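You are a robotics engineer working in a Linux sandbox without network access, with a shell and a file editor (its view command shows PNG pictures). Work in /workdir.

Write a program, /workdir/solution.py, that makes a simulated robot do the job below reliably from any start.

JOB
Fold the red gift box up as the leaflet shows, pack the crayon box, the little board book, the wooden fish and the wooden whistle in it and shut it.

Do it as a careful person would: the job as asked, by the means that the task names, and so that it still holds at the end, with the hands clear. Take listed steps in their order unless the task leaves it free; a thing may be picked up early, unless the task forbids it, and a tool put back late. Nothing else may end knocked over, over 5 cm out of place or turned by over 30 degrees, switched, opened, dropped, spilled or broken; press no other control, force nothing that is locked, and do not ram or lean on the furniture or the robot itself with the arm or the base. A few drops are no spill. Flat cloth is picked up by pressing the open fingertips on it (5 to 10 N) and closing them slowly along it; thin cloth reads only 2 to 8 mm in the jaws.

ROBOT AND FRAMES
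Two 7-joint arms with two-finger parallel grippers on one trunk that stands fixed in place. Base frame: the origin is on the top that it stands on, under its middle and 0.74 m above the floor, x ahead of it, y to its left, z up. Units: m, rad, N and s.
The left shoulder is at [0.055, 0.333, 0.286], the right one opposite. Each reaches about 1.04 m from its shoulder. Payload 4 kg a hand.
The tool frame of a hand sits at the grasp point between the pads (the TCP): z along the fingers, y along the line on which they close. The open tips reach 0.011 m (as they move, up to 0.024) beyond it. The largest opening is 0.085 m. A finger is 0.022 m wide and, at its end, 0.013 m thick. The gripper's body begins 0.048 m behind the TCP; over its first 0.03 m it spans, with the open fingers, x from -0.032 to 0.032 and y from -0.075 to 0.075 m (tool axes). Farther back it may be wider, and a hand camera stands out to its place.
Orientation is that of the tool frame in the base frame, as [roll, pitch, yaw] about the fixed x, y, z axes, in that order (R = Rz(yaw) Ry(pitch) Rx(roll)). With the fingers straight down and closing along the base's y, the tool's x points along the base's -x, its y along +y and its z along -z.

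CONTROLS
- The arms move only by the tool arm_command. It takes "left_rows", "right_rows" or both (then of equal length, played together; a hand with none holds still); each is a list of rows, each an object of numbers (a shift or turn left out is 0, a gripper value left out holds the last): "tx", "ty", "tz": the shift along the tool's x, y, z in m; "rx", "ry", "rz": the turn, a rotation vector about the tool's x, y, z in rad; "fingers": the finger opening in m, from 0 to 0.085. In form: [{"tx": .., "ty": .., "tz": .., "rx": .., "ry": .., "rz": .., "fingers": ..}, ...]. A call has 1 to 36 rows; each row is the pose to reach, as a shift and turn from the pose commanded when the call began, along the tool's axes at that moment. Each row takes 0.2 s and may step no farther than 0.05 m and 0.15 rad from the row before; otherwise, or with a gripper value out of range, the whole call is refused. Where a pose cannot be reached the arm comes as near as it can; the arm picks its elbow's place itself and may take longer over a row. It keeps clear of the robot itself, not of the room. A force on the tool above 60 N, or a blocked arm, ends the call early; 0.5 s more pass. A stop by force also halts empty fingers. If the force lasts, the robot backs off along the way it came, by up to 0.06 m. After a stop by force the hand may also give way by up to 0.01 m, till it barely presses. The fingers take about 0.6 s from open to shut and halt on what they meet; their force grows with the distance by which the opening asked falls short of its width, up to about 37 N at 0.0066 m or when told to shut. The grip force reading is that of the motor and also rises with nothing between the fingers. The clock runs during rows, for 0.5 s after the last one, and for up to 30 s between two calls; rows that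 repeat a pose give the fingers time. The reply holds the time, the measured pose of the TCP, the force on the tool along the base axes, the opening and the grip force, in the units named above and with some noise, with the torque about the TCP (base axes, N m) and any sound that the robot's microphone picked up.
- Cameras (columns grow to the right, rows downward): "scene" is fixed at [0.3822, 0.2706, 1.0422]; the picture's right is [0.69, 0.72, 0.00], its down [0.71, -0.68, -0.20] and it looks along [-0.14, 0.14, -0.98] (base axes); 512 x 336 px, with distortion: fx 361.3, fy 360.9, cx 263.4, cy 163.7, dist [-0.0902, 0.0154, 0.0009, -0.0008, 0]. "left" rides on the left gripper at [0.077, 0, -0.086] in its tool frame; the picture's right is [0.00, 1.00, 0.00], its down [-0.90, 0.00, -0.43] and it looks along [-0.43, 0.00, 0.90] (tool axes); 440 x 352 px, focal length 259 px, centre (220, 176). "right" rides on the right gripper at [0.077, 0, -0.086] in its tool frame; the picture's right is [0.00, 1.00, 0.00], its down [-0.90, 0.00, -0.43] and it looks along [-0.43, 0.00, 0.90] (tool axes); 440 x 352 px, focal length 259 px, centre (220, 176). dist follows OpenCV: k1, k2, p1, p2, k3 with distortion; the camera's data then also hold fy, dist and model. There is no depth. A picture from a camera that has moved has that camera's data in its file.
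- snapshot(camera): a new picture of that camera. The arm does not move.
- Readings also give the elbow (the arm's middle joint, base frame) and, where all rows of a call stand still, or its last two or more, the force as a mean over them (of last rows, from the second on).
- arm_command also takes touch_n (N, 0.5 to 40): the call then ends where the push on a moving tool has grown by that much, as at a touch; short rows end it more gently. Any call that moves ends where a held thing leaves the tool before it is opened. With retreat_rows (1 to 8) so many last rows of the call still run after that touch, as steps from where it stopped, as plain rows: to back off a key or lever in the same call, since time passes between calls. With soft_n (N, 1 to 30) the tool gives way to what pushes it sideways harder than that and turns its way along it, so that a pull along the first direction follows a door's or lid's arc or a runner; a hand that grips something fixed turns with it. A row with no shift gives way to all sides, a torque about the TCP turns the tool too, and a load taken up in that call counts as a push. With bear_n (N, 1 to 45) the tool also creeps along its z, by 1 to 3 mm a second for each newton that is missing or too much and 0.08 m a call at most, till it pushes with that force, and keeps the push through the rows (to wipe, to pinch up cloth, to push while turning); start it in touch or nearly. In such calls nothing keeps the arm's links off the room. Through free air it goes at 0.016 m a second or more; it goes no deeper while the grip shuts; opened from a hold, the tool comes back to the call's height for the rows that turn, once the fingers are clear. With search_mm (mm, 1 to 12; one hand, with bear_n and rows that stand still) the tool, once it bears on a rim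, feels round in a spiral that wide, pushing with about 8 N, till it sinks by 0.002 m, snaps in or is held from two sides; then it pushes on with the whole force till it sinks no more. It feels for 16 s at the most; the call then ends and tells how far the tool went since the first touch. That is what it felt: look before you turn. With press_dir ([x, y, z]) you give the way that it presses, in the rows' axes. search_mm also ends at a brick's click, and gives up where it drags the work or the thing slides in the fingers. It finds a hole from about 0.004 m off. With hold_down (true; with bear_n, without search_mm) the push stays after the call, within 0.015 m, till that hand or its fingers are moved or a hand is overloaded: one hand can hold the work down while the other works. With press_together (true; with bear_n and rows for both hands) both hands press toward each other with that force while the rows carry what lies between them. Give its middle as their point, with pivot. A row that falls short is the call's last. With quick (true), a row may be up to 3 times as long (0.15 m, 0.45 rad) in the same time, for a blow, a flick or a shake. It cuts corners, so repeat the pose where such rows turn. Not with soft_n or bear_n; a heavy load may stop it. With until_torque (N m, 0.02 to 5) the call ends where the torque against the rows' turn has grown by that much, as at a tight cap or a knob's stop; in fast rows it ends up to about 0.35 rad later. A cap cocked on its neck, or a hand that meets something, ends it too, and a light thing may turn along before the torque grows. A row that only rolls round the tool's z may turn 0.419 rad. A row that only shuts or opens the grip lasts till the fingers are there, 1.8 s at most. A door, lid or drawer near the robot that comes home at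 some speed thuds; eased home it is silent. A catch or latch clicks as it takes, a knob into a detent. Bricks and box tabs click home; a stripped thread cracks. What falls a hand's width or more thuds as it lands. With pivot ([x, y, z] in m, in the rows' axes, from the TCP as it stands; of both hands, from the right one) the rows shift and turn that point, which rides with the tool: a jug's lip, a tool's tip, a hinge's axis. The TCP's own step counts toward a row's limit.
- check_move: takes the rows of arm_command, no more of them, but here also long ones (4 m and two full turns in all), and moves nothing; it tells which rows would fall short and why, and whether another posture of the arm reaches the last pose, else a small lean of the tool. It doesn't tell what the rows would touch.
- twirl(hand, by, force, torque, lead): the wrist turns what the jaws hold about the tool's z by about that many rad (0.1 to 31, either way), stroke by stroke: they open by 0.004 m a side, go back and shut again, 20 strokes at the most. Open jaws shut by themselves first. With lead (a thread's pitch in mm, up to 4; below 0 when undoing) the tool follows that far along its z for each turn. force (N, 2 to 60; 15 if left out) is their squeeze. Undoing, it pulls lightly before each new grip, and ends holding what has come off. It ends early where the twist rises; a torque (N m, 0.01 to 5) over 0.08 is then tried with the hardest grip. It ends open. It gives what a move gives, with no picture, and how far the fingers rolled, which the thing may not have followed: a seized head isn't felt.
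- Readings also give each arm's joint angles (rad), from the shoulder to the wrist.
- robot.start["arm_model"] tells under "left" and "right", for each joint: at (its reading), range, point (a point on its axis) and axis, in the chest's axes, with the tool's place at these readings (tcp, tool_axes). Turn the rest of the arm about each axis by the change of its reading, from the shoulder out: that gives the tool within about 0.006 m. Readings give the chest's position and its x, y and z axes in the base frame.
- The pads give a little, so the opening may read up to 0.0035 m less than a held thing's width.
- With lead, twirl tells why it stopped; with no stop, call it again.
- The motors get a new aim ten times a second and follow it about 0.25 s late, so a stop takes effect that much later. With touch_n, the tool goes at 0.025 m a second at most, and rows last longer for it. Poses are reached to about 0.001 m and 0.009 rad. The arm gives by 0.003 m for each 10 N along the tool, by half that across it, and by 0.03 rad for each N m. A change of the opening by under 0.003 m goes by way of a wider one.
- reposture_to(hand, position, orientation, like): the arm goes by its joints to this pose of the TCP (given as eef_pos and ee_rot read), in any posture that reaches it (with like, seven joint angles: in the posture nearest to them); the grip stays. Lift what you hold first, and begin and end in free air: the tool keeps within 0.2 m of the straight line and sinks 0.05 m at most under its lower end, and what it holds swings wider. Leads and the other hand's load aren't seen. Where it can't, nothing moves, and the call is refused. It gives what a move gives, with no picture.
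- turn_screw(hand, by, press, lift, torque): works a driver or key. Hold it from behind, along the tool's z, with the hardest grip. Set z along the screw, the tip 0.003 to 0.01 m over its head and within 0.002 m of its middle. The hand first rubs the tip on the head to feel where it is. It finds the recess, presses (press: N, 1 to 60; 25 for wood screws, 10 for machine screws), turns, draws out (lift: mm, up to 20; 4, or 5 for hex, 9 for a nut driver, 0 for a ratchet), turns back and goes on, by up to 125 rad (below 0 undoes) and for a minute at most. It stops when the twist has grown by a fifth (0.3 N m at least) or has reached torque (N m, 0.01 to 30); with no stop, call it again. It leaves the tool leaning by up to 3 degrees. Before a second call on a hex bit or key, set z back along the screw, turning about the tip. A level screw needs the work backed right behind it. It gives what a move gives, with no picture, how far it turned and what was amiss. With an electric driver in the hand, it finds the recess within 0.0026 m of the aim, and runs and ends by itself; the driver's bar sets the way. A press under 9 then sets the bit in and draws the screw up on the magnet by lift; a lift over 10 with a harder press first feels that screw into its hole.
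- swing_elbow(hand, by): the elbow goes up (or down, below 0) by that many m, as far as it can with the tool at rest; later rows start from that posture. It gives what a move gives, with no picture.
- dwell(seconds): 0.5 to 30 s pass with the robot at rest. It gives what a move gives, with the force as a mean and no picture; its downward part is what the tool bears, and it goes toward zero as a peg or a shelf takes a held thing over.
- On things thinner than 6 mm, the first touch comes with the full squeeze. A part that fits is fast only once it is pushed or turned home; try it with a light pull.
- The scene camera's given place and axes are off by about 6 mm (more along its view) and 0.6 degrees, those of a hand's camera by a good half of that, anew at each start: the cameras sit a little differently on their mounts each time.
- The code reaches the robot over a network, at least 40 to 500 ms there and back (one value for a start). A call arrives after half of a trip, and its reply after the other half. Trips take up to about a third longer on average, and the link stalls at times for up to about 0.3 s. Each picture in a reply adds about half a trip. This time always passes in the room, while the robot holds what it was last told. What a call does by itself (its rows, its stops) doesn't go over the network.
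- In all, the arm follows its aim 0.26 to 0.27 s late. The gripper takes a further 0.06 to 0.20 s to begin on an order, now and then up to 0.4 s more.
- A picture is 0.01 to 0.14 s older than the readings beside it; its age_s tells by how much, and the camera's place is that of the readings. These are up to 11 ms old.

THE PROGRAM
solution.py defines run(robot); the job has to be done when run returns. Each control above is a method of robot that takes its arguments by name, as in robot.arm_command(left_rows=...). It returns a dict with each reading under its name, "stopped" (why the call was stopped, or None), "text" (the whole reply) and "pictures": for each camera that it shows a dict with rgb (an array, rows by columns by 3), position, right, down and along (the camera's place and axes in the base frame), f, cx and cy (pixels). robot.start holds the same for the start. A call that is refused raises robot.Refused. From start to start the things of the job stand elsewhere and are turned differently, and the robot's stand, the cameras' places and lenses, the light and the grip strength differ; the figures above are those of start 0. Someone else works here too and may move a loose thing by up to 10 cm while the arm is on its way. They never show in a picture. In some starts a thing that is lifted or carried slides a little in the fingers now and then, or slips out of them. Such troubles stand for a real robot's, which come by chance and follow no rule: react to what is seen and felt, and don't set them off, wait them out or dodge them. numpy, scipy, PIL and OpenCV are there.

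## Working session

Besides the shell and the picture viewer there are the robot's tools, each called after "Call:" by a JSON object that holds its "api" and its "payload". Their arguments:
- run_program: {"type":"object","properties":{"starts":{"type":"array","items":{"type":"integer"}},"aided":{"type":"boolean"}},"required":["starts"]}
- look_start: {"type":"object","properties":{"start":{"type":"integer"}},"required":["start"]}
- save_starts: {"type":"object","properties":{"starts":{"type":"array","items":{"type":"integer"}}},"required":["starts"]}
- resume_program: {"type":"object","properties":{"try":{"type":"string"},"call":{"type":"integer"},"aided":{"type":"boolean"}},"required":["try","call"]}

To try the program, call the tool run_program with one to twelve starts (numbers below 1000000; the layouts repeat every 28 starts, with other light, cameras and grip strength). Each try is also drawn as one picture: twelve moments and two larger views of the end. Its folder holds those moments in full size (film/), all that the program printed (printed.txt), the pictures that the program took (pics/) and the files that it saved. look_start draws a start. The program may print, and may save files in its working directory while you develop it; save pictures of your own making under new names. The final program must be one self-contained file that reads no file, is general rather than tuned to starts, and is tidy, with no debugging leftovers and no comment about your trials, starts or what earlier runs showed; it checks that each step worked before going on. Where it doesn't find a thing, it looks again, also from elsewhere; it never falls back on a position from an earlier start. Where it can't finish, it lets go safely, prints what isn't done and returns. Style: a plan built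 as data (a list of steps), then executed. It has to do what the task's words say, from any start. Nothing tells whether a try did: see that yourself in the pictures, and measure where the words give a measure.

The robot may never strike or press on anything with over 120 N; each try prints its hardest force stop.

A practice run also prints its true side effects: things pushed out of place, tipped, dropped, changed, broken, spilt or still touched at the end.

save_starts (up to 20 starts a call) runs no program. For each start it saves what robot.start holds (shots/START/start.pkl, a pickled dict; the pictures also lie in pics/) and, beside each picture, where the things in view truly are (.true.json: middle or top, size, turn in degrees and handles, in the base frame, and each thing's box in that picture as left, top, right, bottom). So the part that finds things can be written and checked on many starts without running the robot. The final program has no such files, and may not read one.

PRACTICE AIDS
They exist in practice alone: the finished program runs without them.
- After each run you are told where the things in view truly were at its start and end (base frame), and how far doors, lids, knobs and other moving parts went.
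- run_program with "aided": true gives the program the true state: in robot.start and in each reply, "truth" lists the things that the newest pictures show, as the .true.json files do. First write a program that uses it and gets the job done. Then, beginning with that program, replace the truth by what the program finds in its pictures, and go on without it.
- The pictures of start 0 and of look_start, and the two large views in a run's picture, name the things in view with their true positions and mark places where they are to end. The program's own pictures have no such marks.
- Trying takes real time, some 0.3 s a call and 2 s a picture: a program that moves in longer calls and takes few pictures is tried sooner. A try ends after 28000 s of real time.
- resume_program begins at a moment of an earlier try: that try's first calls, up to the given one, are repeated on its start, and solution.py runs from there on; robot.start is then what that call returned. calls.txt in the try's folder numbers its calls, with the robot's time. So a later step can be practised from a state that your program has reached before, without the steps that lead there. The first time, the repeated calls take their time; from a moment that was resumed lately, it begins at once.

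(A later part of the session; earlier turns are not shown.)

```bash
cd /workdir && cat parts/9a_job.py
```

```text
# ------------------------------------------------------------------------------------------------ the job
BOX_VIEWS = [view(0.04, lean, 0.39) for lean in (20, 8)]
TABLE_VIEWS = [view(0, lean, 0.43) for lean in (-12, 5)]
WELL_FITTED, TOY_SEEN, TOY_CLEAR = 0.75, 0.35, 0.48
BROKEN = 20  # a crease that rests at more than this needs no twist


def partly(before, after, part):
    """The angles of some creases part of the way from what they were."""
    return {name: before.get(name, 0) * (1 - part) + angle * part for name, angle in after.items()}


class Eyes:
    """What is known of the table and the things on it, and the looking that keeps it up to date."""

    def __init__(self, body):
        self.body = body
        self.room = Room(np.array([0.01 * X] + [arm.shoulder * (1, 1, 0) for arm in body.arm.values()]))
        self.planner = Planner(body.arm, self.room)
        self.lens = {hand: np.zeros(len(LENS_DOUBT)) for hand in HANDS}
        self.place, self.angles = None, {}
        self.toys, self.packed, self.last_seen = {}, {}, Place(0.3, 0, 0)
        self.overview, self.ours = [], []

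    def note(self):
        self.room.put(self.place.point(card_points(self.angles)), [toy_points(*toy) for toy in self.toys.items()])

    def rest(self, hand, avoid):
        """Take a hand up and away from some balls of the other arm, if there is a way."""
        for _, pose in self.planner.rests(hand, self.body.aim[hand], avoid):
            with suppress(Blocked):
                return self.body.travel(hand, pose, self.room)

    def make_room(self, hand, way):
        """Take the other hand out of the way of these poses, as far as it can go."""
        idle, arm = other(hand), self.body.arm[hand]
        balls = arm.along(*arrays(way + [self.body.aim[hand]]))[1]
        if gap(balls[:-1], self.body.balls(idle)).min() < 0.05:
            self.rest(idle, balls)

    def photograph(self, hand):
        posts = [post + z * Z for post in self.room.posts for z in np.arange(0.02, 0.4, 0.04)]
        fingers = np.concatenate([finger_ends(self.body.pose(hand), back) for back in (0.004, 0.014, 0.024)])
        balls = np.r_[posts, fingers, self.body.balls(other(hand)), self.body.balls(hand)[OUTER:]]
        radii = np.r_[np.full(len(posts), 0.046), np.full(len(fingers), 0.007), RADII, RADII[OUTER:]]
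        return Picture(self.body.picture(hand), self.lens[hand], balls, radii)

    def photograph_at(self, target, poses, hands=HANDS, dislike=np.zeros_like):
        for hand, pose in self.planner.viewpoints(target, poses, hands, dislike):
            with suppress(Blocked):
                self.make_room(hand, [shifted(pose, ahead * pose.R @ SIGHT) for ahead in (0, 0.1, 0.2)])
                self.body.travel(hand, opened(pose, self.body.aim[hand].opening), self.room)
                return self.photograph(hand)
        raise Blocked("no hand can look there")

    def look_round(self):
        """Lift the hands where they are and turn their cameras all round."""
        for hand in HANDS:
            p, R, _ = self.body.aim[hand]
            self.body.move(hand, [Pose(vec(p[0], p[1], max(p[2], 0.34)), R, OPEN)])
            self.body.raise_elbow(hand)
        for hand in HANDS:
            start = self.body.aim[hand]
            roll = np.degrees(self.body.arm[hand].chart(start)[2])
            for goal in np.linspace(130, -130, 5) * (1 if roll > 0 else -1):
                with suppress(Blocked):
                    self.body.move(hand, [start._replace(R=turn(Z, goal - roll) @ start.R)])
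                self.overview.append(self.photograph(hand))

    def sweep(self, near):
        """Pictures of one part of the table after another, the nearest to a point first."""
        spots = grid((-0.1, -0.9), (0.6, 0.91), 0.3).reshape(-1, 3)
        for spot in [near] + sorted(spots[self.room.inside(spots) > -0.05], key=lambda spot: norm(spot - near)):
            with suppress(Blocked):
                yield self.photograph_at(spot, TABLE_VIEWS)

    def spot_card(self, pictures):
        """Seek the card about the largest patch of red that the pictures agree on."""
        red, views = share(pictures, self.room.points, [picture.card for picture in pictures])
        patches, _ = ndimage.label((red > 0.5) & (self.room.inside(self.room.points) > -0.15))
        sizes = np.bincount(patches.ravel(), minlength=2)[1:]
        if sizes.max() < 100:
            return None
        middle = self.room.points[patches == 1 + sizes.argmax()].mean(0)
        place, _, quality = fit_card(pictures, search_card(pictures, middle, 0.12, self.angles), self.angles, {})
        return place if quality > 0.4 else None

    def seek_card(self, near):
        pictures = []
        for picture in self.sweep(near):
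            pictures.append(picture)
            place = self.spot_card(pictures)
            if place:
                return place
        raise Failed("the box was not found")

    def in_box(self, points):
        return (np.abs(self.place.local(points)[..., :2]) < (0.09, 0.055)).all(-1)

    def spot_toy(self, pictures, name, near, radius, least=TOY_CLEAR):
        """Seek a toy on the table within some distance of a point: roughly at first, then closely."""
        masks = [picture.gay for picture in pictures], [picture.coloured(TOYS[name].hues) for picture in pictures]
        card = cKDTree(self.place.point(card_points(self.angles, rims=False)))
        for cell, turn_step in ((0.004, 15), (0.001, 3)):
            points = grid(near - radius - 0.05, near + radius + 0.05, cell)
            handicap = (self.room.inside(points) < 0.012) + 0.2 * norm(points - near) + (norm(points - near) > radius)
            handicap += self.in_box(points) | (card.query(points, distance_upper_bound=0.02)[0] < 0.014)
            place, score = search_toy(pictures, *masks, name, points, handicap, turn_step)
            near, radius = place.p, 0.012
        return place if score > least else None

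    def map_others(self):
        self.ours += [toy_points(*toy) for toy in self.toys.items()]
        self.room.find_others(self.overview, np.concatenate(self.ours))
        self.note()

    def survey(self):
        """Find the table, the card, the toys and what else is there, and learn how the cameras sit."""
        self.look_round()
        self.room.outline_table(self.overview)
        self.place = self.spot_card(self.overview) or self.seek_card(0.3 * X)
        self.place = fit_card(self.overview, self.place, {}, {}, list(self.lens.values()))[0]
        self.ours = [self.place.point(card_points({}))]
        toys = {name: self.spot_toy(self.overview, name, self.place.p, 0.75, TOY_SEEN) for name in TOYS}
        self.toys = {name: place for name, place in toys.items() if place}
        self.map_others()
        near = []
        for hand in HANDS * 2:
            sides = [np.degrees(np.arctan2(*-picture.axes[1::-1, 1])) for picture in near[-2:-1]]
            with suppress(Blocked):
                near.append(self.photograph_at(self.place.p, BOX_VIEWS + TABLE_VIEWS, [hand], lambda a: sum(cos(a - side) for side in sides)))
        self.overview += near
        self.place, _, quality = fit_card(self.overview, self.place, {}, {}, list(self.lens.values()))
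        if quality < WELL_FITTED:
            raise Failed("the card does not look as expected")
        self.map_others()

    def explore(self):
        """Look at those parts of the table near the box that no picture has shown."""
        spots = self.room.unseen[norm(self.room.unseen - self.place.p) < 0.6]
        while len(spots):
            spot = spots[np.argmin(norm(spots - self.place.p))]
            spots = spots[norm(spots - spot) > 0.2]
            with suppress(Blocked):
                self.overview.append(self.photograph_at(spot, TABLE_VIEWS))
        self.ours.append(self.place.point(card_points(self.angles)))
        self.map_others()

    def box_pictures(self, side):
        """Two pictures of the box, from a side (an angle in its frame) and from the opposite one, if the arms allow."""
        yaw = self.place.numbers[2] + side
        first = self.photograph_at(self.place.p, BOX_VIEWS, HANDS, lambda a: 0.6 * sin(a - yaw) ** 2)
        side = np.degrees(np.arctan2(*(first.position - self.place.p)[1::-1]))
        return [first, self.photograph_at(self.place.p, BOX_VIEWS, HANDS, lambda a: 0.3 * sin(a - yaw) ** 2 + 1.5 * (1 + cos(a - side)))]

    def look(self, guesses=({},), side=0):
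        """Find the box anew. Gives the angles measured under that guess at its creases which suits the pictures best."""
        for attempt in range(3):
            pictures, fits = self.box_pictures(side), []
            for guess in guesses:
                angles = {**self.angles, **guess}
                doubts = {name: 15 if name in guess else 5 if name in angles else 1 for name in CREASES}
                fit = fit_card(pictures, self.place, angles, doubts)
                if max([fit[2]] + [found[3] for found in fits]) < WELL_FITTED:
                    refit = fit_card(pictures, search_card(pictures, self.place.p, 0.14, angles), angles, doubts)
                    fit = max(fit, refit, key=lambda found: found[2])
                fits.append((mismatch(pictures, *fit[:2]), *fit))
            _, place, angles, quality = min(fits, key=lambda found: found[0])
            rivals = [{**angles, **{name: found[2][name] for name in guess}} for found, guess in zip(fits, guesses)]
            angles = min(rivals, key=lambda rival: mismatch(pictures, place, rival) + 150 * (rival is not rivals[0]))
            moved, self.place = norm(place.p - self.place.p), place if quality > 0.4 else self.seek_card(self.place.p)
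            self.note()
            if quality > WELL_FITTED and moved < 0.06:
                return angles
        raise Failed("the box does not look as expected")

    def check_box(self, hand):
        """A picture from where a hand is has to agree with the box's place."""
        place, _, quality = fit_card([self.photograph(hand)], self.place, self.angles, dict.fromkeys(self.angles, 5), (), 0.002)
        if quality < 0.5 or norm(place.p - self.place.p) > 0.008 or abs(wrap(place.numbers[2] - self.place.numbers[2])) > 2.5:
            raise Failed("the box is not where it was")

    def obstacles(self, name):
        """The points of the box and of the toys on the table but one."""
        return cKDTree(np.concatenate([self.place.point(card_points(self.angles))]
                                      + [toy_points(*toy) for toy in self.toys.items() if toy[0] != name]))

    def forget(self, name):
        self.last_seen = self.toys.pop(name, self.last_seen)
        self.note()

    def find_toy(self, name):
        """Look for a toy where it was last seen, then all over the table."""
        self.forget(name)
        for picture in self.sweep(self.last_seen.p):
            place = self.spot_toy([picture], name, picture.position * (1, 1, 0), 0.4)
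            if place:
                self.toys[name] = place
                return self.map_others()
        raise Failed(f"the {name} was not found")

    def toy_from(self, hand, name):
        """Find a toy anew, from where a hand is if it can be seen from there. Gives whether it could."""
        place = self.spot_toy([self.photograph(hand)], name, self.toys[name].p, 0.03)
        if place is None:
            self.find_toy(name)
            return False
        self.toys[name] = place
        self.note()
        return True

    def toy_in_box(self, name):
        """Whether a toy is seen in the box: beside the packed ones, where glare may pale it, or on top of them."""
        self.look()
        box = self.place
        floor = grid(box.p - 0.13, box.p + 0.13, 0.001, THICK)
        taken = cKDTree(np.concatenate([[X], *(toy_points(*toy) for toy in self.packed.items())])[:, :2])
        crowded = taken.query(box.local(floor)[..., :2], distance_upper_bound=0.02)[0] < TOYS[name].width / 2 - 0.003
        for side in (-90, -20, -160):
            picture = self.photograph_at(box.p, TABLE_VIEWS, HANDS, lambda a: 0.3 * (1 - cos(a - box.numbers[2] - side)))
            colour = picture.coloured(TOYS[name].hues)
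            patch = morph(morph(colour, cv2.MORPH_OPEN, 2), cv2.MORPH_CLOSE, 5)
            searches = [(~picture.red, colour | (picture.saturation < 0.3), floor, crowded), (patch, patch, floor + TOY_HEIGHT * Z, 0)]
            for mask, own, points, handicap in searches:
                place, score = search_toy([picture], [mask], [own], name, points, 1.0 * ~self.in_box(points) + handicap, 3)
                if score > TOY_CLEAR:
                    self.packed[name] = Place(*box.local(place.p)[:2], place.numbers[2] - box.numbers[2])
                    return True
        return False


class Job:
    """The steps of the job. Each looks whether it has worked, and raises Failed if not."""

    def __init__(self, robot):
        self.body = Body(robot)
        self.eyes = Eyes(self.body)
        self.room, self.planner = self.eyes.room, self.eyes.planner
        self.holder, self.unfolded, self.shunned, self.jammed = None, {}, [], False

    def survey(self, step, again):
        self.eyes.survey()

    def approach(self, hand, way, carrying=False):
        self.eyes.make_room(hand, way)
        self.body.travel(hand, way[0], self.room, carrying)

    def nip(self, hand):
        if not 0.001 < self.body.grip(hand, 0.0) < 0.007:
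            raise Failed("the card is not between the fingers")

    def lower(self, hand, pose):
        if self.body.feel(hand, pose):
            raise Failed("the fingers met something on their way down")

    def take_hold(self, hand, hold):
        above, pose = self.eyes.place.way(hold.way)
        self.holder = hand
        self.body.travel(hand, above, self.room)
        if hold.verb == "stop":
            return self.body.move(hand, [pose], 0.01)
        self.eyes.check_box(hand)
        if hold.verb == "press":
            return self.body.press(hand, pose, hold.amount)
        self.body.move(hand, [drawn_back(pose, 0.05)])
        self.lower(hand, pose)
        self.nip(hand)
        if hold.amount:
            self.body.move(hand, [opened(raised(pose, -hold.amount), 0.0)])

    def leave_hold(self, hand, hold):
        above, pose = self.eyes.place.way(hold.way)
        if hold.verb == "pinch":
            self.body.move(hand, [opened(pose, 0.0)])
            self.body.grip(hand, pose.opening)
        self.body.move(hand, [above])

    def slide(self, hand, hold, places):
        """Take the box by its front wall and slide it through some places."""
        way = [place.pose(opened(raised(hold.way[1], 0.0003), 0.0)) for place in places]
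        self.eyes.make_room(hand, self.eyes.place.way(hold.way) + way)
        self.take_hold(hand, hold)
        try:
            self.body.move(hand, way, 0.02, carrying=True)
        finally:
            self.eyes.place = places[int(np.argmin([self.body.miss(hand, pose) for pose in way]))]
            self.eyes.note()
        self.leave_hold(hand, hold)

    def drag(self, hand, hold, places):
        """Press on the flat card and draw it toward some places. It follows by two thirds of the fingers' travel."""
        by = 1.5 * (places[:4][-1].p - self.eyes.place.p)
        way = [shifted(pose, -by / 6) for pose in self.eyes.place.way(hold.way)]
        self.approach(hand, way + [shifted(way[1], by)])
        self.body.drag(hand, way[1], by, 10)
        self.eyes.place = places[:4][-1]

    def clear_way(self, states, rate):
        """Plan as if no toys lay on the table, and set aside those that the box would meet. Gives the step's cost then."""
        eyes = self.eyes
        self.room.put(eyes.place.point(card_points(eyes.angles)), [])
        cost, legs = self.planner.destination(eyes.place, eyes.angles, states, rate)
        eyes.note()
        if legs is None:
            eyes.explore()
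            raise Failed("no place for the box suits the arms")
        places = [eyes.place] + [place for leg in legs for place in leg[2]]
        track = cKDTree(np.concatenate([place.point(card_points(eyes.angles)) for place in places]))
        in_the_way = [name for name, toy in eyes.toys.items() if track.query(toy_points(name, toy))[0].min() < 0.04]
        while in_the_way:
            name = min(in_the_way, key=self.awkwardness)
            in_the_way.remove(name)
            try:
                self.carry(name, lambda takings: self.planner.setting_aside(name, takings, eyes.obstacles(name), track), self.put_on_table)
            finally:
                self.let_go()
                eyes.find_toy(name)
        return cost

    def bring_box(self, states, rate):
        """Bring the box to where a step suits the arms. Gives the way of doing the step there."""
        hoped = 0.0
        for attempt in range(10):
            here = self.eyes.place.numbers[None]
            cost, choices = rate(here)
            if cost[0] + self.planner.lying(here, states)[0] < hoped + 0.2:
                return choices[0]
            hoped, legs = self.planner.destination(self.eyes.place, self.eyes.angles, states, rate)
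            if legs == []:
                return choices[0]
            if legs is None:
                hoped = self.clear_way(states, rate)
            elif legs[0][1].verb == "press":
                self.drag(*legs[0])
            else:
                for leg in legs:
                    self.slide(*leg)
            self.eyes.look()
        raise Failed("the box could not be brought to a place that suits the arms")

    def dip(self, hand, way):
        """Reach down past the table's edge and go on along a way."""
        touch = self.body.feel(hand, way[0])
        if touch:
            self.room.widen(finger_ends(touch).mean(0))
            raise Failed("the fingers met something at the table's edge")
        self.body.move(hand, way[1:], 0.01)

    def make(self, move, folding):
        """One move of a stroke."""
        body, hand, place = self.body, folding.worker, self.eyes.place
        way = place.way(move.way)
        if move.verb == "go":
            body.move(hand, way, move.amount)
        if move.verb == "stay":
            body.wait(move.amount)
        if move.verb == "nip":
            self.nip(hand)
        if move.verb == "lower":
            self.lower(hand, way[0])
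        if move.verb == "dip":
            self.dip(hand, way)
        if move.verb == "prise":
            beyond = body.push(hand, *way[:2], move.amount)
            body.move(hand, [shifted(pose, beyond) for pose in way[2:]], 0.02)
        if move.verb == "seat":
            self.jammed = norm(body.force(hand)) > move.amount
        if move.verb == "click":
            for pose in way:
                if not body.clicked:
                    body.move(hand, [pose], move.amount)
        if move.verb == "hold":
            self.take_hold(other(hand), folding.hold)

    def perform(self, folding, resting):
        worker, holder, place = folding.worker, other(folding.worker), self.eyes.place
        held_late = includes(folding.strokes[0], HOLD)
        if not held_late:
            self.eyes.make_room(holder, place.way(folding.hold.way))
            self.take_hold(holder, folding.hold)
        for stroke in folding.strokes:
            way = place.way(poses_of(stroke))
            if held_late:
                self.eyes.make_room(worker, way)
            self.body.travel(worker, way[0], self.room)
            for move in stroke:
                self.make(move, folding)
        self.eyes.angles.update(resting)
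        self.eyes.note()
        self.eyes.make_room(holder, place.way(folding.hold.way))
        self.leave_hold(holder, folding.hold)

    def folded_right(self, step, before, after):
        """Look whether the creases of a fold rest where they should."""
        guesses = [partly(before, after, part) for part in (1, 0.5, 0)]
        guesses += [{**after, name: before.get(name, 0)} for name in step.furthest if len(step.furthest) > 1]
        angles = self.eyes.look(guesses, step.seen_from)
        done = all(abs(angles[name] - angle) < step.tolerance for name, angle in step.resting.items())
        self.eyes.angles.update(after if done else {name: angles[name] for name in after})
        self.eyes.note()
        return done and not self.jammed and (self.body.clicked or not step.clicks)

    def fold(self, step, again):
        def rate(places):
            costs, choices = self.planner.folding(places, step.methods)
            return costs + sum(2.0 * alike(places, place) for place in self.shunned), choices

        if not again:
            self.unfolded, self.shunned, self.body.clicked = dict(self.eyes.angles), [], False
        before, after = self.unfolded, {**step.resting, **step.besides}
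        if again and self.folded_right(step, before, after):
            return
        states = [{**before, **partly(before, step.furthest, part)} for part in (0, 0.1, 0.3, 0.6, 1)]
        folding = self.bring_box(states, rate)
        if all(self.eyes.angles.get(name, 0) > BROKEN for name in step.furthest):
            folding = folding._replace(strokes=[stroke for stroke in folding.strokes if not includes(stroke, NIP)])
        try:
            self.perform(folding, after)
        except Failed:
            self.shunned.append(self.eyes.place.numbers)
            raise
        if not self.folded_right(step, before, after):
            raise Failed("the card did not " + ("lock" if step.clicks else "stay folded"))

    def takings(self, name):
        return self.planner.taking(self.eyes.toys[name].numbers[None], name, self.eyes.obstacles(name))

    def awkwardness(self, name):
        return min(cost[0] for cost in self.takings(name).values())

    def free_toy(self, name):
        """While a toy lies where no hand takes it up well, draw it away by its top, as long as it follows."""
        for attempt in range(8):
            toy, awkward = self.eyes.toys[name], self.awkwardness(name)
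            if awkward < 0.5:
                break
            cost, hand, way, by = self.planner.drawing(toy, name, self.eyes.obstacles(name))
            if awkward < min(NEVER, cost / 2) or cost > NEVER / 2:
                break
            self.approach(hand, way + [shifted(way[1], by)])
            self.body.drag(hand, way[1], by, 5)
            self.eyes.toys[name] = Place(*toy.numbers + by / 2)
            self.eyes.find_toy(name)
            if awkward < NEVER and norm(self.eyes.toys[name].p - toy.p) < norm(by) / 4:
                break
        if self.awkwardness(name) > NEVER:
            raise Failed(f"the {name} lies out of the hands' reach")

    def aim_at_toy(self, name, choose):
        """Bring a hand over a toy, till its picture agrees with the aim. choose gives the best way of carrying it, and its cost."""
        hand = None
        for attempt in range(5):
            cost, choice = choose(self.takings(name))
            if cost > NEVER:
                break
            way = self.eyes.toys[name].way(grasp_way(choice.grasp))
            if hand == choice.hand and self.body.miss(hand, way[0]) < 0.025:
                return choice
            self.approach(choice.hand, way)
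            hand = choice.hand if self.eyes.toy_from(choice.hand, name) else None
        raise Failed(f"the {name} is not where it can be taken up")

    def holds(self, hand, name):
        return -0.008 < self.body.opening(hand) - TOYS[name].width < 0.005

    def put_down(self, hand, name, way, early=1.0):
        """Feel down a way with a toy and let go, unless the toy meets something too early. Gives whether it was let go."""
        above, pose = (opened(pose, 0.0) for pose in way)
        self.body.move(hand, [above], carrying=True)
        if not self.holds(hand, name):
            raise Failed(f"the {name} slipped out of the fingers")
        touch = self.body.feel(hand, pose)
        if touch and touch.p[2] > pose.p[2] + early and self.holds(hand, name):
            self.body.move(hand, [above], carrying=True)
            return False
        self.body.grip(hand, TOYS[name].width + 0.006)
        self.body.move(hand, [opened(above, TOYS[name].width + 0.006)], 0.015)
        return True

    def put_on_table(self, hand, name, way):
        self.approach(hand, [opened(pose, 0.0) for pose in way], carrying=True)
        self.put_down(hand, name, [way[0], raised(way[1], -0.002)])

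    def put_in_box(self, hand, name, way):
        box = self.eyes.place
        self.approach(hand, box.way([opened(pose, 0.0) for pose in way]), carrying=True)
        self.eyes.check_box(hand)
        for shift in slot_shifts(name, self.eyes.packed):
            if self.put_down(hand, name, box.way([shifted(way[0], shift * (1, 1, 0) + 0.01 * Z), shifted(way[1], shift)]), 0.0035):
                return
        raise Failed(f"the {name} met something on its way into the box")

    def carry(self, name, choose, put):
        """Take a toy up and put it somewhere. If that fails while it is still held, put it back."""
        hand, grasp, way = self.aim_at_toy(name, choose)
        above, pose = self.eyes.toys[name].way(grasp_way(grasp))
        self.body.move(hand, [above, drawn_back(pose, 0.03)])
        self.lower(hand, pose)
        self.body.grip(hand, 0.0)
        if not self.holds(hand, name):
            raise Failed(f"the {name} is not between the fingers")
        self.eyes.forget(name)
        try:
            self.body.move(hand, [opened(above, 0.0)], 0.02, carrying=True)
            put(hand, name, way)
        except Failed:
            if self.holds(hand, name):
                self.put_on_table(hand, name, [above, pose])
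            raise
        finally:
            self.eyes.last_seen = Place(*self.body.pose(hand).p[:2], 0)

    def pack(self, step, again):
        def choose(takings):
            costs, choices = self.planner.packing(self.eyes.place.numbers[None], takings)
            return costs[0], choices[0]

        name = step.toy
        lost_at_box = again and name not in self.eyes.toys and norm(self.eyes.last_seen.p - self.eyes.place.p) < 0.22
        if lost_at_box and self.eyes.toy_in_box(name):
            return
        self.eyes.find_toy(name)
        self.free_toy(name)
        takings = self.takings(name)
        self.bring_box([self.eyes.angles], lambda places: self.planner.packing(places, takings))
        self.carry(name, choose, self.put_in_box)
        if not self.eyes.toy_in_box(name):
            raise Failed(f"the {name} is not seen in the box")

    def withdraw(self, hand):
        """Open the fingers a little and draw them back out of the work. Gives whether that could be done."""
        pose = self.body.pose(hand)
        try:
            if pose.p[2] < 0.24:
                self.body.grip(hand, min(pose.opening + 0.02, OPEN))
                self.body.move(hand, [drawn_back(self.body.aim[hand], 0.1)], 0.015)
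        except Failed as trouble:
            print(f"Letting go: {trouble}")
            return False
        return True

    def let_go(self):
        """Withdraw both hands, the holding one last unless it is in the other's way."""
        for hand in [hand for hand in sorted(HANDS, key=lambda hand: hand == self.holder) if not self.withdraw(hand)]:
            self.withdraw(hand)

    def stand_back(self):
        """Take the hands up and away from each other, for a fresh start."""
        for hand in HANDS:
            try:
                self.eyes.rest(hand, self.body.balls(other(hand)))
            except Failed as trouble:
                print(f"Standing back: {trouble}")
```

```bash
cd /workdir && cat parts/7_strokes.py parts/6_room.py
```

```text
# ------------------------------------------------------------------------------------------------ strokes
# A stroke is a list of moves of the working hand, in the box's frame. Creases spring back, so each is bent well past
# its place and held there. A way of doing a fold offers several holds for the other hand and several variants of
# each stroke; which of them suit the arms depends on where the box lies.
Move = namedtuple("Move", "verb way amount")
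Method = namedtuple("Method", "holds strokes")
NIP = Move("nip", [], None)
HOLD = Move("hold", [], None)
LID_HINGE, LID_LENGTH = vec(0, 0.062, 0.0605), 0.114


def go(way, step=0.045):
    return Move("go", way, step)


def stay(seconds):
    return Move("stay", [], seconds)


def poses_of(stroke):
    return [pose for move in stroke for pose in move.way]


def includes(stroke, move):
    return any(own is move for own in stroke)


def blend(x, xs, *tables):
    return [np.interp(x, xs, table) for table in tables]


def pinch_hold(u, camera, lean=0, down=0.0, height=0.034):
    """The front wall in the jaws. Unless told otherwise, the fingertips stay above the packed toys."""
    pose = opened(tips(vec(u, -0.059, height), tool(camera * X, np.sign(u) * X, lean)), 0.034)
    return Move("pinch", [drawn_back(pose, 0.11), pose], down)


def pinch_holds(side, spots, **more):
    return [pinch_hold(-side * u, camera, lean, **more) for camera in SIDES for u, lean in spots]


def press_hold(point, camera_side, toward, lean, newtons):
    """The open fingertips pressed on flat card."""
    pose = tips(point + (THICK + 0.011 * sin(lean)) * Z, tool(camera_side, toward, lean), 0.06)
    return Move("press", [raised(pose, 0.12), pose], newtons)


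def beside(crease, out, camera, far, high, lean=0.0):
    """The shut fingertips' inner edge so far out from a crease and so high."""
    return tips(crease + far * out + high * Z, tool(camera * out, out, lean), edge=-camera)


def behind(hinge, out, fold, radius, angle, R, half_width=0.00625):
    """The shut fingertips on the back of a panel that has turned by an angle from one direction toward another."""
    push = fold * cos(angle) - out * sin(angle)
    standoff = 0.0015 + abs(0.011 * R[:, 0] @ push) + abs(half_width * R[:, 1] @ push)
    return tips(hinge + radius * (out * cos(angle) + fold * sin(angle)) - standoff * push, R)


def liftings(crease, out, camera, length, preload):
    """Two ways to raise a flat flap to 60 degrees: from underneath where it overhangs the table, or by pressing on its edge."""
    def at(far, high, lean=30):
        return beside(crease, out, camera, far, high, lean)

    under, pressed, clear = length - 0.012, length - preload, length + 0.012
    arc = [at((pressed - a * 4e-5) * cos(a), pressed * sin(a), np.interp(a, [0, 40, 70], [0, 8, 30])) for a in range(5, 61, 5)]
    return [[go([at(clear, 0.11), at(clear, 0.02)]), Move("dip", [at(clear, -0.026), at(under, -0.024)], None),
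             go([at(under * cos(a), under * sin(a)) for a in range(0, 61, 10)], 0.02)],
            [go([at(clear, 0.09, 0), at(clear, 0.03, 0)]), Move("lower", [at(clear, 0.0015, 0)], None),
             Move("prise", [at(clear, -0.0005, 0), at(pressed, -0.0005, 0), *arc], 6.5)]]


def bent_over(crease, out, radius, angle, lean, camera=1):
    return beside(crease, out, camera, radius * cos(angle) + 0.0015 * sin(angle), radius * sin(angle) + 0.0015 * (1 - cos(angle)), lean)


def front_wall(u):
    """Lift the edge by pressing on it till it stays off the table, do so again from lower down, and push the wall far over."""
    crease = vec(u, -0.059, 0)

    def stroke(camera, lean):
        def way(*spots):
            return [beside(crease, -Y, camera, *spot) for spot in spots]

        def lift(*angles):
            return way((0.068, -0.001), *[(0.0475 * cos(a), 0.061 * sin(a) - 0.001) for a in angles])

        over = [bent_over(crease, -Y, 0.047, a, np.interp(a, [90, 150], [8, lean]), camera) for a in range(90, 151, 10)]
        return [go(way((0.068, 0.09), (0.068, 0.03))), Move("lower", way((0.068, 0.0015)), None),
                go(lift(0, 5, 10, 20, 27) + way((0.064, 0.026), (0.068, 0.015)), 0.004),
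                go(lift(0, 5, 10, 20, 35) + way((0.03, 0.038), (0.015, 0.043), (0.0015, 0.047, 8)), 0.004),
                go(over[1:]), stay(25), go(over[::-1] + way((0.02, 0.05), (0.02, 0.11)))]

    holds = [press_hold(vec(u, 0.035 + 0.035 * abs(cos(a)), 0), camera * heading(a), heading(a), lean, 38)
             for a in range(0, 181, 30) for camera in SIDES for lean in (0, 15, 30)]
    return Method(holds, [[stroke(1, 20), stroke(1, 32), stroke(-1, 32)]])


def back_wall(side):
    """Lift the lid by the edge of its tuck flap, slide down its back and push the wall far over."""
    crease, middle = vec(side * 0.05, 0.059, 0), vec(0, 0.059, 0)
    lift = [beside(crease, Y, 1, 0.2 * cos(a), 0.2 * sin(a), np.interp(a, [70, 120], [32, 10])) for a in range(70, 121, 10)]
    over = [bent_over(middle, Y, r, a, 10) for r, a in ((0.1, 116), (0.048, 116), (0.048, 126), (0.048, 140), (0.048, 154))]
    away = [beside(middle, Y, 1, far, high, 25) for far, high in ((0.03, 0.05), (0.08, 0.08), (0.1, 0.15))]
    strokes = [[*lifting, go(lift + over), stay(30), go(over[:0:-1] + away)] for lifting in liftings(crease, Y, 1, 0.2263, 0.0035)]
    holds = [press_hold(vec(side * 0.185, 0, 0), camera * side * X, side * X, lean, 30) for camera, lean in ((1, 15), (-1, 28))]
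    return Method(holds, [strokes])


def ears(side):
    """Push the back ear and the front ear of one side round toward each other."""
    def sideways(angle):
        return heading(angle) * vec(side, 1, 1)

    def back(a):
        camera, lean, toward = blend(a, [-25, 0, 30, 60, 90, 120, 155], [-25, -30, -40, -60, -80, -90, -90],
                                     [40, 35, 30, 24, 19, 19, 22], [-25, -35, -55, -80, -90, -90, -90])
        R = tool(sideways(camera), sideways(toward), lean)
        return behind(vec(side * 0.095, 0.059, 0.03), side * X, -Y, np.interp(a, [0, 60], [0.049, 0.04]), a, R)

    def front(a):
        return behind(vec(side * 0.095, -0.059, 0.042), side * X, Y, 0.036, a, tool(-Y), 0.014)

    def stroke(way):
        start, end = shifted(way[0], vec(side * 0.03, 0, 0.01)), shifted(way[7], vec(side * 0.03, 0, 0.02))
        return [go([raised(start, 0.05), start] + way), stay(10), go(way[:6:-1] + [end, raised(end, 0.04)])]

    return Method(pinch_holds(side, [(0.06, 0), (0.06, 10)], height=0.024),
                  [[stroke([back(a) for a in np.linspace(-38, 155, 13)])], [stroke([front(a) for a in np.linspace(-35, 155, 13)])]])


def side_wall(side, first):
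    """Lift the side flap, push its inner wall over the ears, roll it down in the jaws, and slide or press its tabs home.

    Till the first of these walls holds it, the back wall sags under the lid's weight, and is pushed upright beforehand.
    """
    crease, out = vec(side * 0.0982, 0, 0), side * X

    def jaws(*spans):
        return [tips(vec(side * (inner + outer) / 2, -0.015, z), tool(-Y), outer - inner) for inner, outer, z in spans]

    def stroke(camera, lifting):
        way = [beside(crease, out, camera, 0.102 * cos(a), 0.102 * sin(a), 30) for a in (70, 80)]
        way += [behind(vec(side * 0.095, 0, 0.06), out, Z, 0.042, a, tool(camera * out, out, np.interp(a, [90, 150], [22, 0])))
                for a in range(95, 171, 15)]
        return [*lifting, go(way, 0.02),
                go(jaws(*[(0.06, outer, 0.076) for outer in (0.06, 0.077, 0.094, 0.111, 0.128)], (0.06, 0.128, 0.056)), 0.008),
                go(jaws((0.06, 0.114, 0.055), (0.06, 0.1005, 0.054), (0.058, 0.1005, 0.046), (0.06, 0.1005, 0.034), (0.064, 0.1005, 0.022), (0.07, 0.1005, 0.014),
                        (0.077, 0.1, 0.012), (0.084, 0.1, 0.012)), 0.004),
                go(jaws((0.0945, 0.0955, 0.012))), stay(3), go(jaws((0.0915, 0.0985, 0.012))),
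                Move("click", jaws((0.0915, 0.0985, 0.002), (0.087, 0.103, 0.012), (0.0945, 0.0955, 0.016), (0.0945, 0.0955, 0.002)), 0.003),
                go(jaws((0.08, 0.11, 0.012))), go(jaws((0.08, 0.11, 0.085))),
                Move("click", jaws(*[(0.09, 0.09, z) for z in (0.085, 0.066, 0.06, 0.057, 0.054)]), 0.003), go(jaws((0.08, 0.11, 0.1)))]

    def righting(camera):
        way = [tips(vec(side * 0.125, v, z), tool(camera * out, out, 8)) for v, z in ((0.14, 0.24), (0.14, 0.135), (0.1, 0.135), (0.062, 0.135))]
        return [go(way[:3]), go(way[3:], 0.008), stay(1), go([way[2]], 0.004), go([shifted(way[2], 0.06 * out)])]

    rolls = [stroke(camera, lifting) for camera in SIDES for lifting in liftings(crease, out, camera, 0.1231, 0.0045)]
    return Method(pinch_holds(side, [(0.06, 0), (0.06, 10)], down=0.002, height=0.024), [[righting(camera) for camera in SIDES]] * first + [rolls])


def twisting(way, keep):
    """Nip a flap from above, turn it along a way and let go part of the way back."""
    start, end = opened(way[0], 0.04), opened(way[keep], 0.04)
    return [go([drawn_back(start, 0.06), start]), NIP, go(way), go(way[:keep - 1:-1]), go([end]), go([drawn_back(end, 0.05)])]


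def wing(side):
    """Break the wing's crease by a twist, then squeeze the wing flat on the lid with the jaws from the side."""
    def twist(pitch):
        hinge, turns = vec(side * 0.087, 0.06, 0.136), turn(Z, -side * np.linspace(0, 100, 11))
        return [tips(hinge + T @ vec(side * 0.031, 0, 0), T @ tool(side * X, side * X, pitch)) for T in turns]

    def jaws(*spots):
        R = tool(-side * X, side * X, 45)
        return [tips(vec(side * (0.087 + out), 0.062 + front + opening / 2, z), R, opening, 1) for out, front, z, opening in spots]

    inward = jaws((0.07, -0.018, 0.15, 0.045), (0.05, -0.018, 0.112, 0.045), (0.028, -0.024, 0.112, 0.045), (0.012, -0.033, 0.112, 0.045),
                  (-0.006, -0.034, 0.112, 0.045), (-0.018, -0.027, 0.112, 0.033), (-0.024, -0.016, 0.112, 0.019),
                  (-0.024, -0.009, 0.112, 0.0115))
    outward = jaws((-0.02, -0.062, 0.112, 0.075), (0.05, -0.062, 0.16, 0.075))
    squeezes = [[go(flip(inward), 0.008), stay(8), go(flip(outward))] for flip in (list, spun)]
    return Method(pinch_holds(side, [(0.025, 10), (0.025, 20), (0.04, 10)], down=0.0015),
                  [[twisting(twist(15), 7), twisting(spun(twist(30)), 7)], squeezes])


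def on_lid(u, lid, radius):
    """A point on the outer face of the lid when it has swung forward by an angle."""
    return vec(u, np.interp(lid, [0, 30], [0.063, 0.0585]), LID_HINGE[2]) + turn(X, lid) @ vec(0, 0.0015, radius)


def on_tuck(u, lid, tuck, depth):
    return on_lid(u, lid, LID_LENGTH) - turn(X, lid) @ vec(0, 0.0015, 0) + turn(X, lid + tuck) @ vec(0, 0.0015, depth)


def spanning(camera, rear, front, opening):
    """Open jaws with one fingertip at each point."""
    lean = np.degrees(np.arctan2(rear[2] - front[2], rear[1] - front[1]))
    return tips((rear + front) / 2, tool(camera * X, -Y, lean), opening)


def astride(u, camera, lid, tuck, depth, opening):
    """Open jaws over the ridge between the lid and its tuck flap: one fingertip on each."""
    front, foot, up = on_tuck(u, lid, tuck, depth), on_lid(u, lid, 0), turn(X, lid) @ Z
    radius = (front - foot) @ up
    radius -= np.sqrt(max(opening ** 2 - norm(front - foot - radius * up) ** 2, 0))
    return spanning(camera, foot + radius * up, front, opening)


def tuck_flap(side):
    """Break the tuck flap's crease by a twist, then press the flap down with the shut fingertips, following the lid as it gives."""
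    def twist(camera, lean):
        turns = [(turn(X, 2 - 13 * t), turn(X, 2 + 65 * t)) for t in np.linspace(0, 1, 9)]
        return [tips(LID_HINGE + side * 0.035 * X + LID_LENGTH * lid @ Z + 0.018 * tuck @ Z, tuck @ tool(camera * X, X, side * lean))
                for lid, tuck in turns]

    def bend(camera):
        way = [behind(LID_HINGE + side * 0.03 * X + LID_LENGTH * turn(X, lid) @ Z, Z, -Y, 0.035, lid + tuck, tool(camera * X))
               for lid, tuck in ((-12, 25), (-6, 30), (1, 42), (4, 52), (4, 62), (3, 75), (2, 90), (1, 105), (0, 121))]
        return [go([raised(way[0], 0.04)] + way, 0.008), stay(5), go([way[-2], raised(way[-2], 0.02), raised(way[-2], 0.07)], 0.01)]

    return Method(pinch_holds(side, [(0.06, 0), (0.06, 10)], down=0.0015),
                  [[twisting(twist(camera, lean), 5) for camera in SIDES for lean in (0, 25)], [bend(camera) for camera in SIDES]])


def lid():
    """Swing the lid down with its tuck flap kept bent, so that it enters the box, while the other hand backs the box."""
    def stroke(camera):
        take = [tips(on_tuck(0, -6, tuck, 0.034) + 0.018 * Y, tool(camera * X), 0.036) for tuck in (60, 80, 95)]
        take += [astride(0, camera, angle, 112, 0.0345, 0.036) for angle in (-4, 0, 12, 24)]
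        swing = [astride(0, camera, *spot) for spot in ((30, 112, 0.036, 0.042), (42, 113, 0.035, 0.05), (52, 114, 0.034, 0.05),
                                                        (60, 114, 0.033, 0.05), (66, 113, 0.032, 0.05), (72, 110, 0.03, 0.05))]
        shut = [spanning(camera, on_lid(0, angle, 0.064), on_lid(0, angle, 0.064) - opening * turn(X, dip) @ Y, opening)
                for angle, opening, dip in ((73, 0.062, 5), (74, 0.075, 0), (80, 0.075, 0), (85, 0.075, 0), (90, 0.075, 0), (93, 0.075, 0))]
        return [go([raised(take[0], 0.04)] + take, 0.008), HOLD, go(swing, 0.008), go(shut[:1], 0.008), go(shut[1:2], 0.008),
                go(shut[2:], 0.005), stay(10), Move("seat", [], 8), go([raised(shut[-1], 0.01)], 0.005), go([raised(shut[-1])])]

    stop = tips(vec(0, 0.061, 0.045), tool(Y, Y, 40), 0.06, -1)
    return Method([Move("stop", [shifted(stop, vec(0, 0.06, 0.02)), stop], None)], [[stroke(camera) for camera in SIDES]])


Slot = namedtuple("Slot", "u v yaws lean")
SLOTS = {"crayon box": Slot(-0.052, 0.006, [-90], 15), "board book": Slot(0.005, 0.02, [-90], 15),
         "wooden fish": Slot(0.057, 0.022, [-90], 15), "wooden whistle": Slot(0.027, -0.03, [0, 180], 0)}
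TOY_BOUNDS = vec(-0.0755, -0.0425), vec(0.0755, 0.0555)  # within these the toys leave room for the fingers and the flaps
Grasp = namedtuple("Grasp", "name turn")


def grasps(name):
    square = np.ptp(TOYS[name].outline[:, 0]) < TOYS[name].width + 0.005
    return [Grasp(name, angle) for angle in range(0, 360, 90 if square else 180)]


def grasp_way(grasp):
    """From above to the grip on a toy, in the toy's frame."""
    width, R = TOYS[grasp.name].width, turn(Z, grasp.turn) @ tool(X, X, SLOTS[grasp.name].lean)
    pose = opened(tips(0.01 * Z, R, width), min(width + 0.024, OPEN))
    return [drawn_back(pose, 0.1), pose]


def slot_ways(grasp):
    """The ways from above the box to where a toy is let go: there the opening fingers just clear the packed toys."""
    slot, outline, ways = SLOTS[grasp.name], TOYS[grasp.name].outline, []
    for yaw in slot.yaws:
        middle = turn(Z, yaw - grasp.turn) @ (outline.min(0) + outline.max(0)) / 2
        pose = Place(slot.u - middle[0], slot.v - middle[1], yaw - grasp.turn).pose(grasp_way(grasp)[1])
        ways.append([raised(pose, 0.094), raised(pose, THICK + 0.008 + 0.011 * sin(slot.lean))])
    return ways


def slot_shifts(name, packed):
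    """Where a toy may go, as shifts from its slot: on the floor if the packed toys leave it room, and on top of them."""
    slot = SLOTS[name]
    middle, half = vec(slot.u, slot.v), np.abs(turn(Z, slot.yaws[0]) @ np.ptp(TOYS[name].outline, axis=0))[:2] / 2
    shifts = grid((-0.012, -0.012), (0.0125, 0.0125), 0.001).reshape(-1, 3)
    spots = middle + shifts[:, :2]
    taken = np.concatenate([[X], *(toy_points(*toy) for toy in packed.items())])[:, :2]
    room = norm(np.maximum(np.abs(taken - spots[:, None]) - half, 0)).min(1)
    room[((spots - half < TOY_BOUNDS[0]) | (spots + half > TOY_BOUNDS[1])).any(1)] = -1
    best = np.argmax(np.minimum(room, 0.005) - 0.15 * norm(shifts))
    on_top = vec(-0.036 - slot.u, np.clip(slot.v, -0.012, 0.016) - slot.v, TOY_HEIGHT - 0.007)
    return [shifts[best]] * int(room[best] > 0.001) + [on_top] * bool(packed)


def on_toy(name, toward, camera, lean, outward):
    """From above to the shut fingertips on a toy's top: in its middle, or out toward the side that the wrist leans to."""
    spot = outward * np.maximum(TOYS[name].outline.max(0) - 0.012, 0) * toward
    pose = tips(spot + TOY_HEIGHT * Z, tool(camera * toward, toward, lean), edge=camera)
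    return [drawn_back(pose, 0.08), pose]


# ------------------------------------------------------------------------------------------------ the room
TABLE_DEPTH = 0.70  # from the table's free side to the side along the wall
TALL = 0.28  # whatever else stands on the table is taken to be this high
CELL = 0.01


class Room:
    """The table, the wall behind it, what else stands on it, and the things of the job."""

    def __init__(self, posts):
        self.posts, self.points = posts, grid((-0.6, -1.3), (1.1, 1.3), CELL)
        self.sides, self.things, self.toys, self.toy_middles = [], None, None, []
        self.apart, self.unseen = np.zeros(self.points.shape[:2]), np.zeros((0, 3))

    def outline_table(self, pictures):
        """The table's sides as (outward normal, distance): those where the floor shows, and the far one."""
        floor = share(pictures, self.points, [picture.floor for picture in pictures])[0] > 0.35
        plain = share(pictures, self.points, [picture.plain for picture in pictures])[0] > 0.5
        brink = floor & morph(plain & ~floor, cv2.MORPH_DILATE, 2) & morph(~floor, cv2.MORPH_DILATE, 1)
        slope = unit(np.stack(np.gradient(ndimage.gaussian_filter(1.0 * floor - plain, 2)), -1))[brink]

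        def longest(angles, depth):
            best = 0, None, None
            for angle in angles:
                out = heading(angle)
                at = np.sort(self.points[brink][slope @ out[:2] > 0.8] @ out)
                at = at[(at > (self.posts @ out).max() + 0.02) & (at < (self.posts @ out).min() + depth)]
                votes = np.searchsorted(at, at + 1.5 * CELL) - np.arange(len(at))
                if len(at) and votes.max() > best[0]:
                    best = votes.max(), angle, at[np.argmax(votes)]
            return best

        votes, angle, distance = longest(np.arange(0, 360, 0.5), TABLE_DEPTH)
        if votes < 25:
            raise Failed("the table's edge was not seen")
        self.sides = [(heading(angle + 180), TABLE_DEPTH - distance), (heading(angle), distance)]
        ends = [longest([angle + side], np.inf) for side in (90, -90)]
        self.sides += [(heading(angle), distance) for votes, angle, distance in ends if votes > 15]

    def widen(self, point):
        """The table was met at a point: move out any side that was taken to pass inside it."""
        self.sides = [(out, max(distance, point @ out + 0.01)) for out, distance in self.sides]

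    def find_others(self, pictures, ours):
        """Mark where the table is not seen to be bare, except at the points of the job's own things."""
        plain, views = share(pictures, self.points, [picture.plain for picture in pictures])
        from_posts = norm(self.points[:, :, None] - self.posts).min(-1)
        bare = (plain > 0.5) | (from_posts < 0.075) | (views == 0) & (from_posts < 0.16) | (self.inside(self.points) < 0.025)
        bare |= cKDTree(ours[:, :2]).query(self.points[..., :2], distance_upper_bound=0.03)[0] < 0.025
        blobs, _ = ndimage.label(~bare, np.ones((3, 3)))
        others = morph(~bare & (np.bincount(blobs.ravel()) > 5)[blobs], cv2.MORPH_CLOSE, 4)
        self.apart, self.unseen = CELL * ndimage.distance_transform_edt(~others), self.points[others & (views == 0)]

    def put(self, card, toys):
        """Note where the points of the card and of the toys on the table now are."""
        self.things, self.toys = cKDTree(np.concatenate([card, *toys])), cKDTree(np.concatenate([[9 * Z], *toys]))
        self.toy_middles = [toy.mean(0) for toy in toys]

    def from_toys(self, points):
        """How far points are from the toys on the table, up to 0.06."""
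        distance, near = np.full(points.shape[:-1], 0.06), np.zeros(points.shape[:-1], bool)
        for middle in self.toy_middles:
            near |= norm(points - middle) < 0.11
        distance[near] = np.minimum(self.toys.query(points[near], distance_upper_bound=0.06)[0], 0.06)
        return distance

    def inside(self, points):
        """How far points lie inside the table's outline."""
        return np.min([distance - points @ out for out, distance in self.sides], 0)

    def from_others(self, points):
        """How far points are from the wall and from whatever is no part of the job."""
        cells = (points[..., :2] - self.points[0, 0, :2]) / CELL
        level = ndimage.map_coordinates(self.apart, cells.reshape(-1, 2).T, order=1, mode="nearest").reshape(cells.shape[:-1])
        distance = np.hypot(level, np.maximum(points[..., 2] - TALL, 0))
        return np.minimum(distance, self.sides[0][1] - points @ self.sides[0][0]) if self.sides else distance

    def clearance(self, balls):
        """How far each ball of an arm is from the table and all that is on it."""
        distance = np.minimum(self.from_others(balls), balls[..., 2])
        if self.things is not None:
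            low = balls[..., 2] < self.things.maxes[2] + 0.1
            distance[low] = np.minimum(distance[low], self.things.query(balls[low], distance_upper_bound=0.1)[0])
        return distance - RADII
```

```bash
cd /workdir && cat parts/2_card.py && cat mont.py && cat runs/083_start145/calls.txt | tail -190 | cut -c1-150 | head -120
```

```text
# ------------------------------------------------------------------------------------------------ the things
THICK = 0.003
SIDES = (1, -1)
Panel = namedtuple("Panel", "parent hinge axis outline")


def card_panels():
    """The flat card in mm: for each panel its parent, a point on its crease, the way it runs from there, its outline."""
    def mirrored(half):
        return half + [(-u, v) for u, v in half[::-1]]

    panels = {
        "base": (None, (0, 0), Y, mirrored([(98.2, -59), (98.2, 59)])),
        "front": ("base", (0, -59), -Y, mirrored([(0.1, -107), (7, -109), (13, -117.4), (95, -117.4), (95, -59)])),
        "back": ("base", (0, 59), Y, mirrored([(95, 59), (95, 118)])),
        "lid": ("back", (0, 118), Y, mirrored([(87, 118), (87, 232)])),
        "tuck": ("lid", (0, 232), Y, mirrored([(82, 232), (82, 268), (74.5, 280), (63, 285.3)]))}
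    ear = [(95, 62), (149.5, 62), (149.5, 99.5), (126, 113.5), (95, 115)]
    for s in SIDES:
        for name, parent, outline in (
                ("front ear", "front", [(u, -v) for u, v in ear]),
                ("back ear", "back", ear),
                ("wing", "lid", [(87, 121), (104, 128), (121, 144.5), (136.7, 171), (136.7, 208.5), (87, 226)]),
                ("outer", "base", [(98.2, -59.5), (157.2, -59.5), (157.2, 59.5), (98.2, 59.5)]),
                ("top", ("outer", s), [(157.2, -55), (164.2, -55), (164.2, 55), (157.2, 55)]),
                ("inner", ("top", s), [(164.2, -55), (221.3, -53), (221.3, 53), (164.2, 55)])):
            panels[name, s] = parent, (s * outline[0][0], 0), s * X, [(s * u, v) for u, v in outline]
    return {name: Panel(parent, vec(*hinge, 1.5) / 1000, np.cross(run, Z), np.pad(outline, ((0, 0), (0, 1))) / 1000)
            for name, (parent, hinge, run, outline) in panels.items()}


def rim(outline, spacing):
    """Points along a flat outline, and the outward normal at each."""
    points, normals = [], []
    ahead = np.roll(outline, -1, 0)
    sense = np.sign(np.cross(outline, ahead)[:, 2].sum())
    for a, b in zip(outline, ahead):
        count = int(np.ceil(norm(b - a) / spacing))
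        points += [a + (b - a) * (k + 0.5) / count for k in range(count)]
        normals += [sense * np.cross(unit(b - a), Z)] * count
    return np.array(points), np.array(normals)


def surface(outline, spacing):
    """Points spread evenly over a flat outline."""
    low, high = outline.min(0), outline.max(0)
    counts = np.ceil((high - low)[:2] / spacing).astype(int)
    cells = np.indices(counts).reshape(2, -1).T
    points = low[:2] + (cells + 0.5) / counts * (high - low)[:2]
    inside = [cv2.pointPolygonTest(np.float32(outline[:, :2]), tuple(point), False) >= 0 for point in points]
    return np.pad(points[inside], ((0, 0), (0, 1)))


CARD = card_panels()
CREASES = [name for name in CARD if name != "base"]
RIMS = {name: rim(panel.outline, 0.007) for name, panel in CARD.items()}
SURFACES = {name: surface(panel.outline, 0.02) for name, panel in CARD.items()}


def folded(angles):
    """Each panel's turn and shift in the box's frame, with the creases bent by these angles."""
    bends = matrix([CARD[name].axis * np.radians(angles.get(name, 0.0)) for name in CREASES])
    frames = {"base": (np.eye(3), np.zeros(3))}
    for name, bend in zip(CREASES, bends):
        R, p = frames[CARD[name].parent]
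        frames[name] = R @ bend, R @ (CARD[name].hinge - bend @ CARD[name].hinge) + p
    return frames


def card_points(angles, rims=True):
    """Points on the folded card in the box's frame."""
    return np.concatenate([(np.r_[SURFACES[name], RIMS[name][0][::2]] if rims else SURFACES[name]) @ R.T + p
                           for name, (R, p) in folded(angles).items()])


TOY_HEIGHT = 0.017
Toy = namedtuple("Toy", "hues outline width")


def toy(hues, half):
    """A toy by its range of hues and half of its outline in mm: x along it, y across it, 0 where it is gripped."""
    outline = np.pad(half + [(x, -y) for x, y in half[::-1]], ((0, 0), (0, 1))) / 1000
    return Toy(hues, outline, 2 * outline[:, 1].max())


TOYS = {"crayon box": toy((38, 62), [(-39, 23), (39, 23)]),
        "board book": toy((190, 240), [(-27, 27), (27, 27)]),
        "wooden fish": toy((13, 35), [(-39, 14), (-24, 6), (-12, 15), (2, 18), (15, 15), (27, 4)]),
        "wooden whistle": toy((95, 170), [(-41, 10), (41, 10)])}


def toy_points(name, place):
    """Points all over a toy's top."""
    edge = np.r_[TOYS[name].outline, rim(TOYS[name].outline, 0.008)[0]]
    return place.point(np.r_[edge, 0.7 * edge, 0.35 * edge[::2], [0 * Z]] + TOY_HEIGHT * Z)


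import sys,glob
from PIL import Image
f=sorted(glob.glob(f'/workdir/runs/{sys.argv[1]}/pics/*.png'),key=lambda n:int(n.split('/')[-1].split('_')[0]))
a,b=int(sys.argv[2]),int(sys.argv[3]); f=f[a:b or None]
print([n.split('/')[-1] for n in f])
W=Image.new('RGB',(440*4,352*((len(f)+3)//4)))
for k,n in enumerate(f): W.paste(Image.open(n),(440*(k%4),352*(k//4)))
W.save('/workdir/v/a.png')
541 1605.0 s swing_elbow
542 1605.3 s snapshot
543 1633.8 s arm_command
544 1641.4 s arm_command
545 1641.7 s snapshot
546 1643.5 s arm_command
547 1646.5 s arm_command
548 1647.9 s arm_command
549 1653.0 s arm_command
550 1654.0 s arm_command
551 1655.5 s arm_command
552 1656.9 s arm_command
553 1659.3 s arm_command
554 1659.6 s snapshot
555 1665.8 s arm_command
556 1666.1 s snapshot
557 1673.0 s arm_command
558 1679.9 s arm_command
559 1681.3 s swing_elbow
560 1681.7 s snapshot
561 1683.4 s arm_command
562 1686.5 s arm_command
563 1687.9 s arm_command
564 1689.0 s arm_command
565 1691.3 s arm_command
566 1692.8 s arm_command
567 1694.2 s arm_command
568 1698.5 s arm_command
569 1700.7 s arm_command
570 1702.1 s arm_command
571 1703.4 s arm_command
572 1707.0 s arm_command
573 1712.4 s arm_command
574 1718.2 s dwell
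575 1720.9 s arm_command
576 1723.3 s arm_command
577 1724.3 s arm_command
578 1725.7 s arm_command
579 1727.2 s arm_command
580 1734.5 s arm_command
581 1735.6 s arm_command
582 1742.0 s arm_command
583 1742.3 s snapshot
584 1748.5 s arm_command
585 1748.8 s snapshot
586 1770.7 s arm_command
587 1776.1 s arm_command
588 1777.2 s arm_command
589 1777.5 s snapshot
590 1779.4 s arm_command
591 1782.2 s arm_command
592 1783.7 s arm_command
593 1788.5 s arm_command
594 1789.6 s arm_command
595 1791.0 s arm_command
596 1792.6 s arm_command
597 1799.1 s arm_command
598 1799.4 s snapshot
599 1805.7 s arm_command
600 1806.7 s arm_command
601 1807.0 s snapshot
602 1814.0 s arm_command
603 1816.3 s swing_elbow
604 1822.2 s arm_command
605 1827.7 s arm_command
606 1828.8 s swing_elbow
607 1832.5 s arm_command
608 1834.0 s swing_elbow
609 1836.3 s arm_command
610 1840.2 s arm_command
611 1841.5 s arm_command
612 1842.5 s arm_command
613 1844.8 s arm_command
614 1855.6 s dwell
615 1856.8 s arm_command
616 1858.1 s arm_command
617 1859.6 s arm_command
618 1865.5 s arm_command
619 1865.8 s snapshot
620 1872.0 s arm_command
621 1872.3 s snapshot
622 1875.6 s arm_command
623 1876.0 s snapshot
624 1877.3 s arm_command
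625 1877.6 s snapshot
626 1896.8 s arm_command
627 1899.6 s swing_elbow
628 1905.5 s arm_command
629 1911.0 s arm_command
630 1912.1 s swing_elbow
631 1915.6 s arm_command
632 1917.2 s swing_elbow
633 1919.5 s arm_command
634 1922.9 s arm_command
635 1924.2 s arm_command
636 1925.2 s arm_command
637 1927.6 s arm_command
638 1938.4 s dwell
639 1939.6 s arm_command
640 1940.9 s arm_command
641 1942.1 s arm_command
642 1948.0 s arm_command
643 1948.3 s snapshot
644 1954.5 s arm_command
645 1956.1 s swing_elbow
646 1956.5 s snapshot
647 1965.0 s arm_command
648 1967.0 s swing_elbow
649 1971.0 s arm_command
650 1974.9 s arm_command
651 1975.2 s snapshot
652 1976.6 s swing_elbow
653 1982.6 s arm_command
654 1982.9 s snapshot
655 2004.7 s arm_command
656 2006.0 s swing_elbow
657 2011.9 s arm_command
658 2017.5 s arm_command
659 2018.8 s swing_elbow
660 2022.4 s arm_command
```

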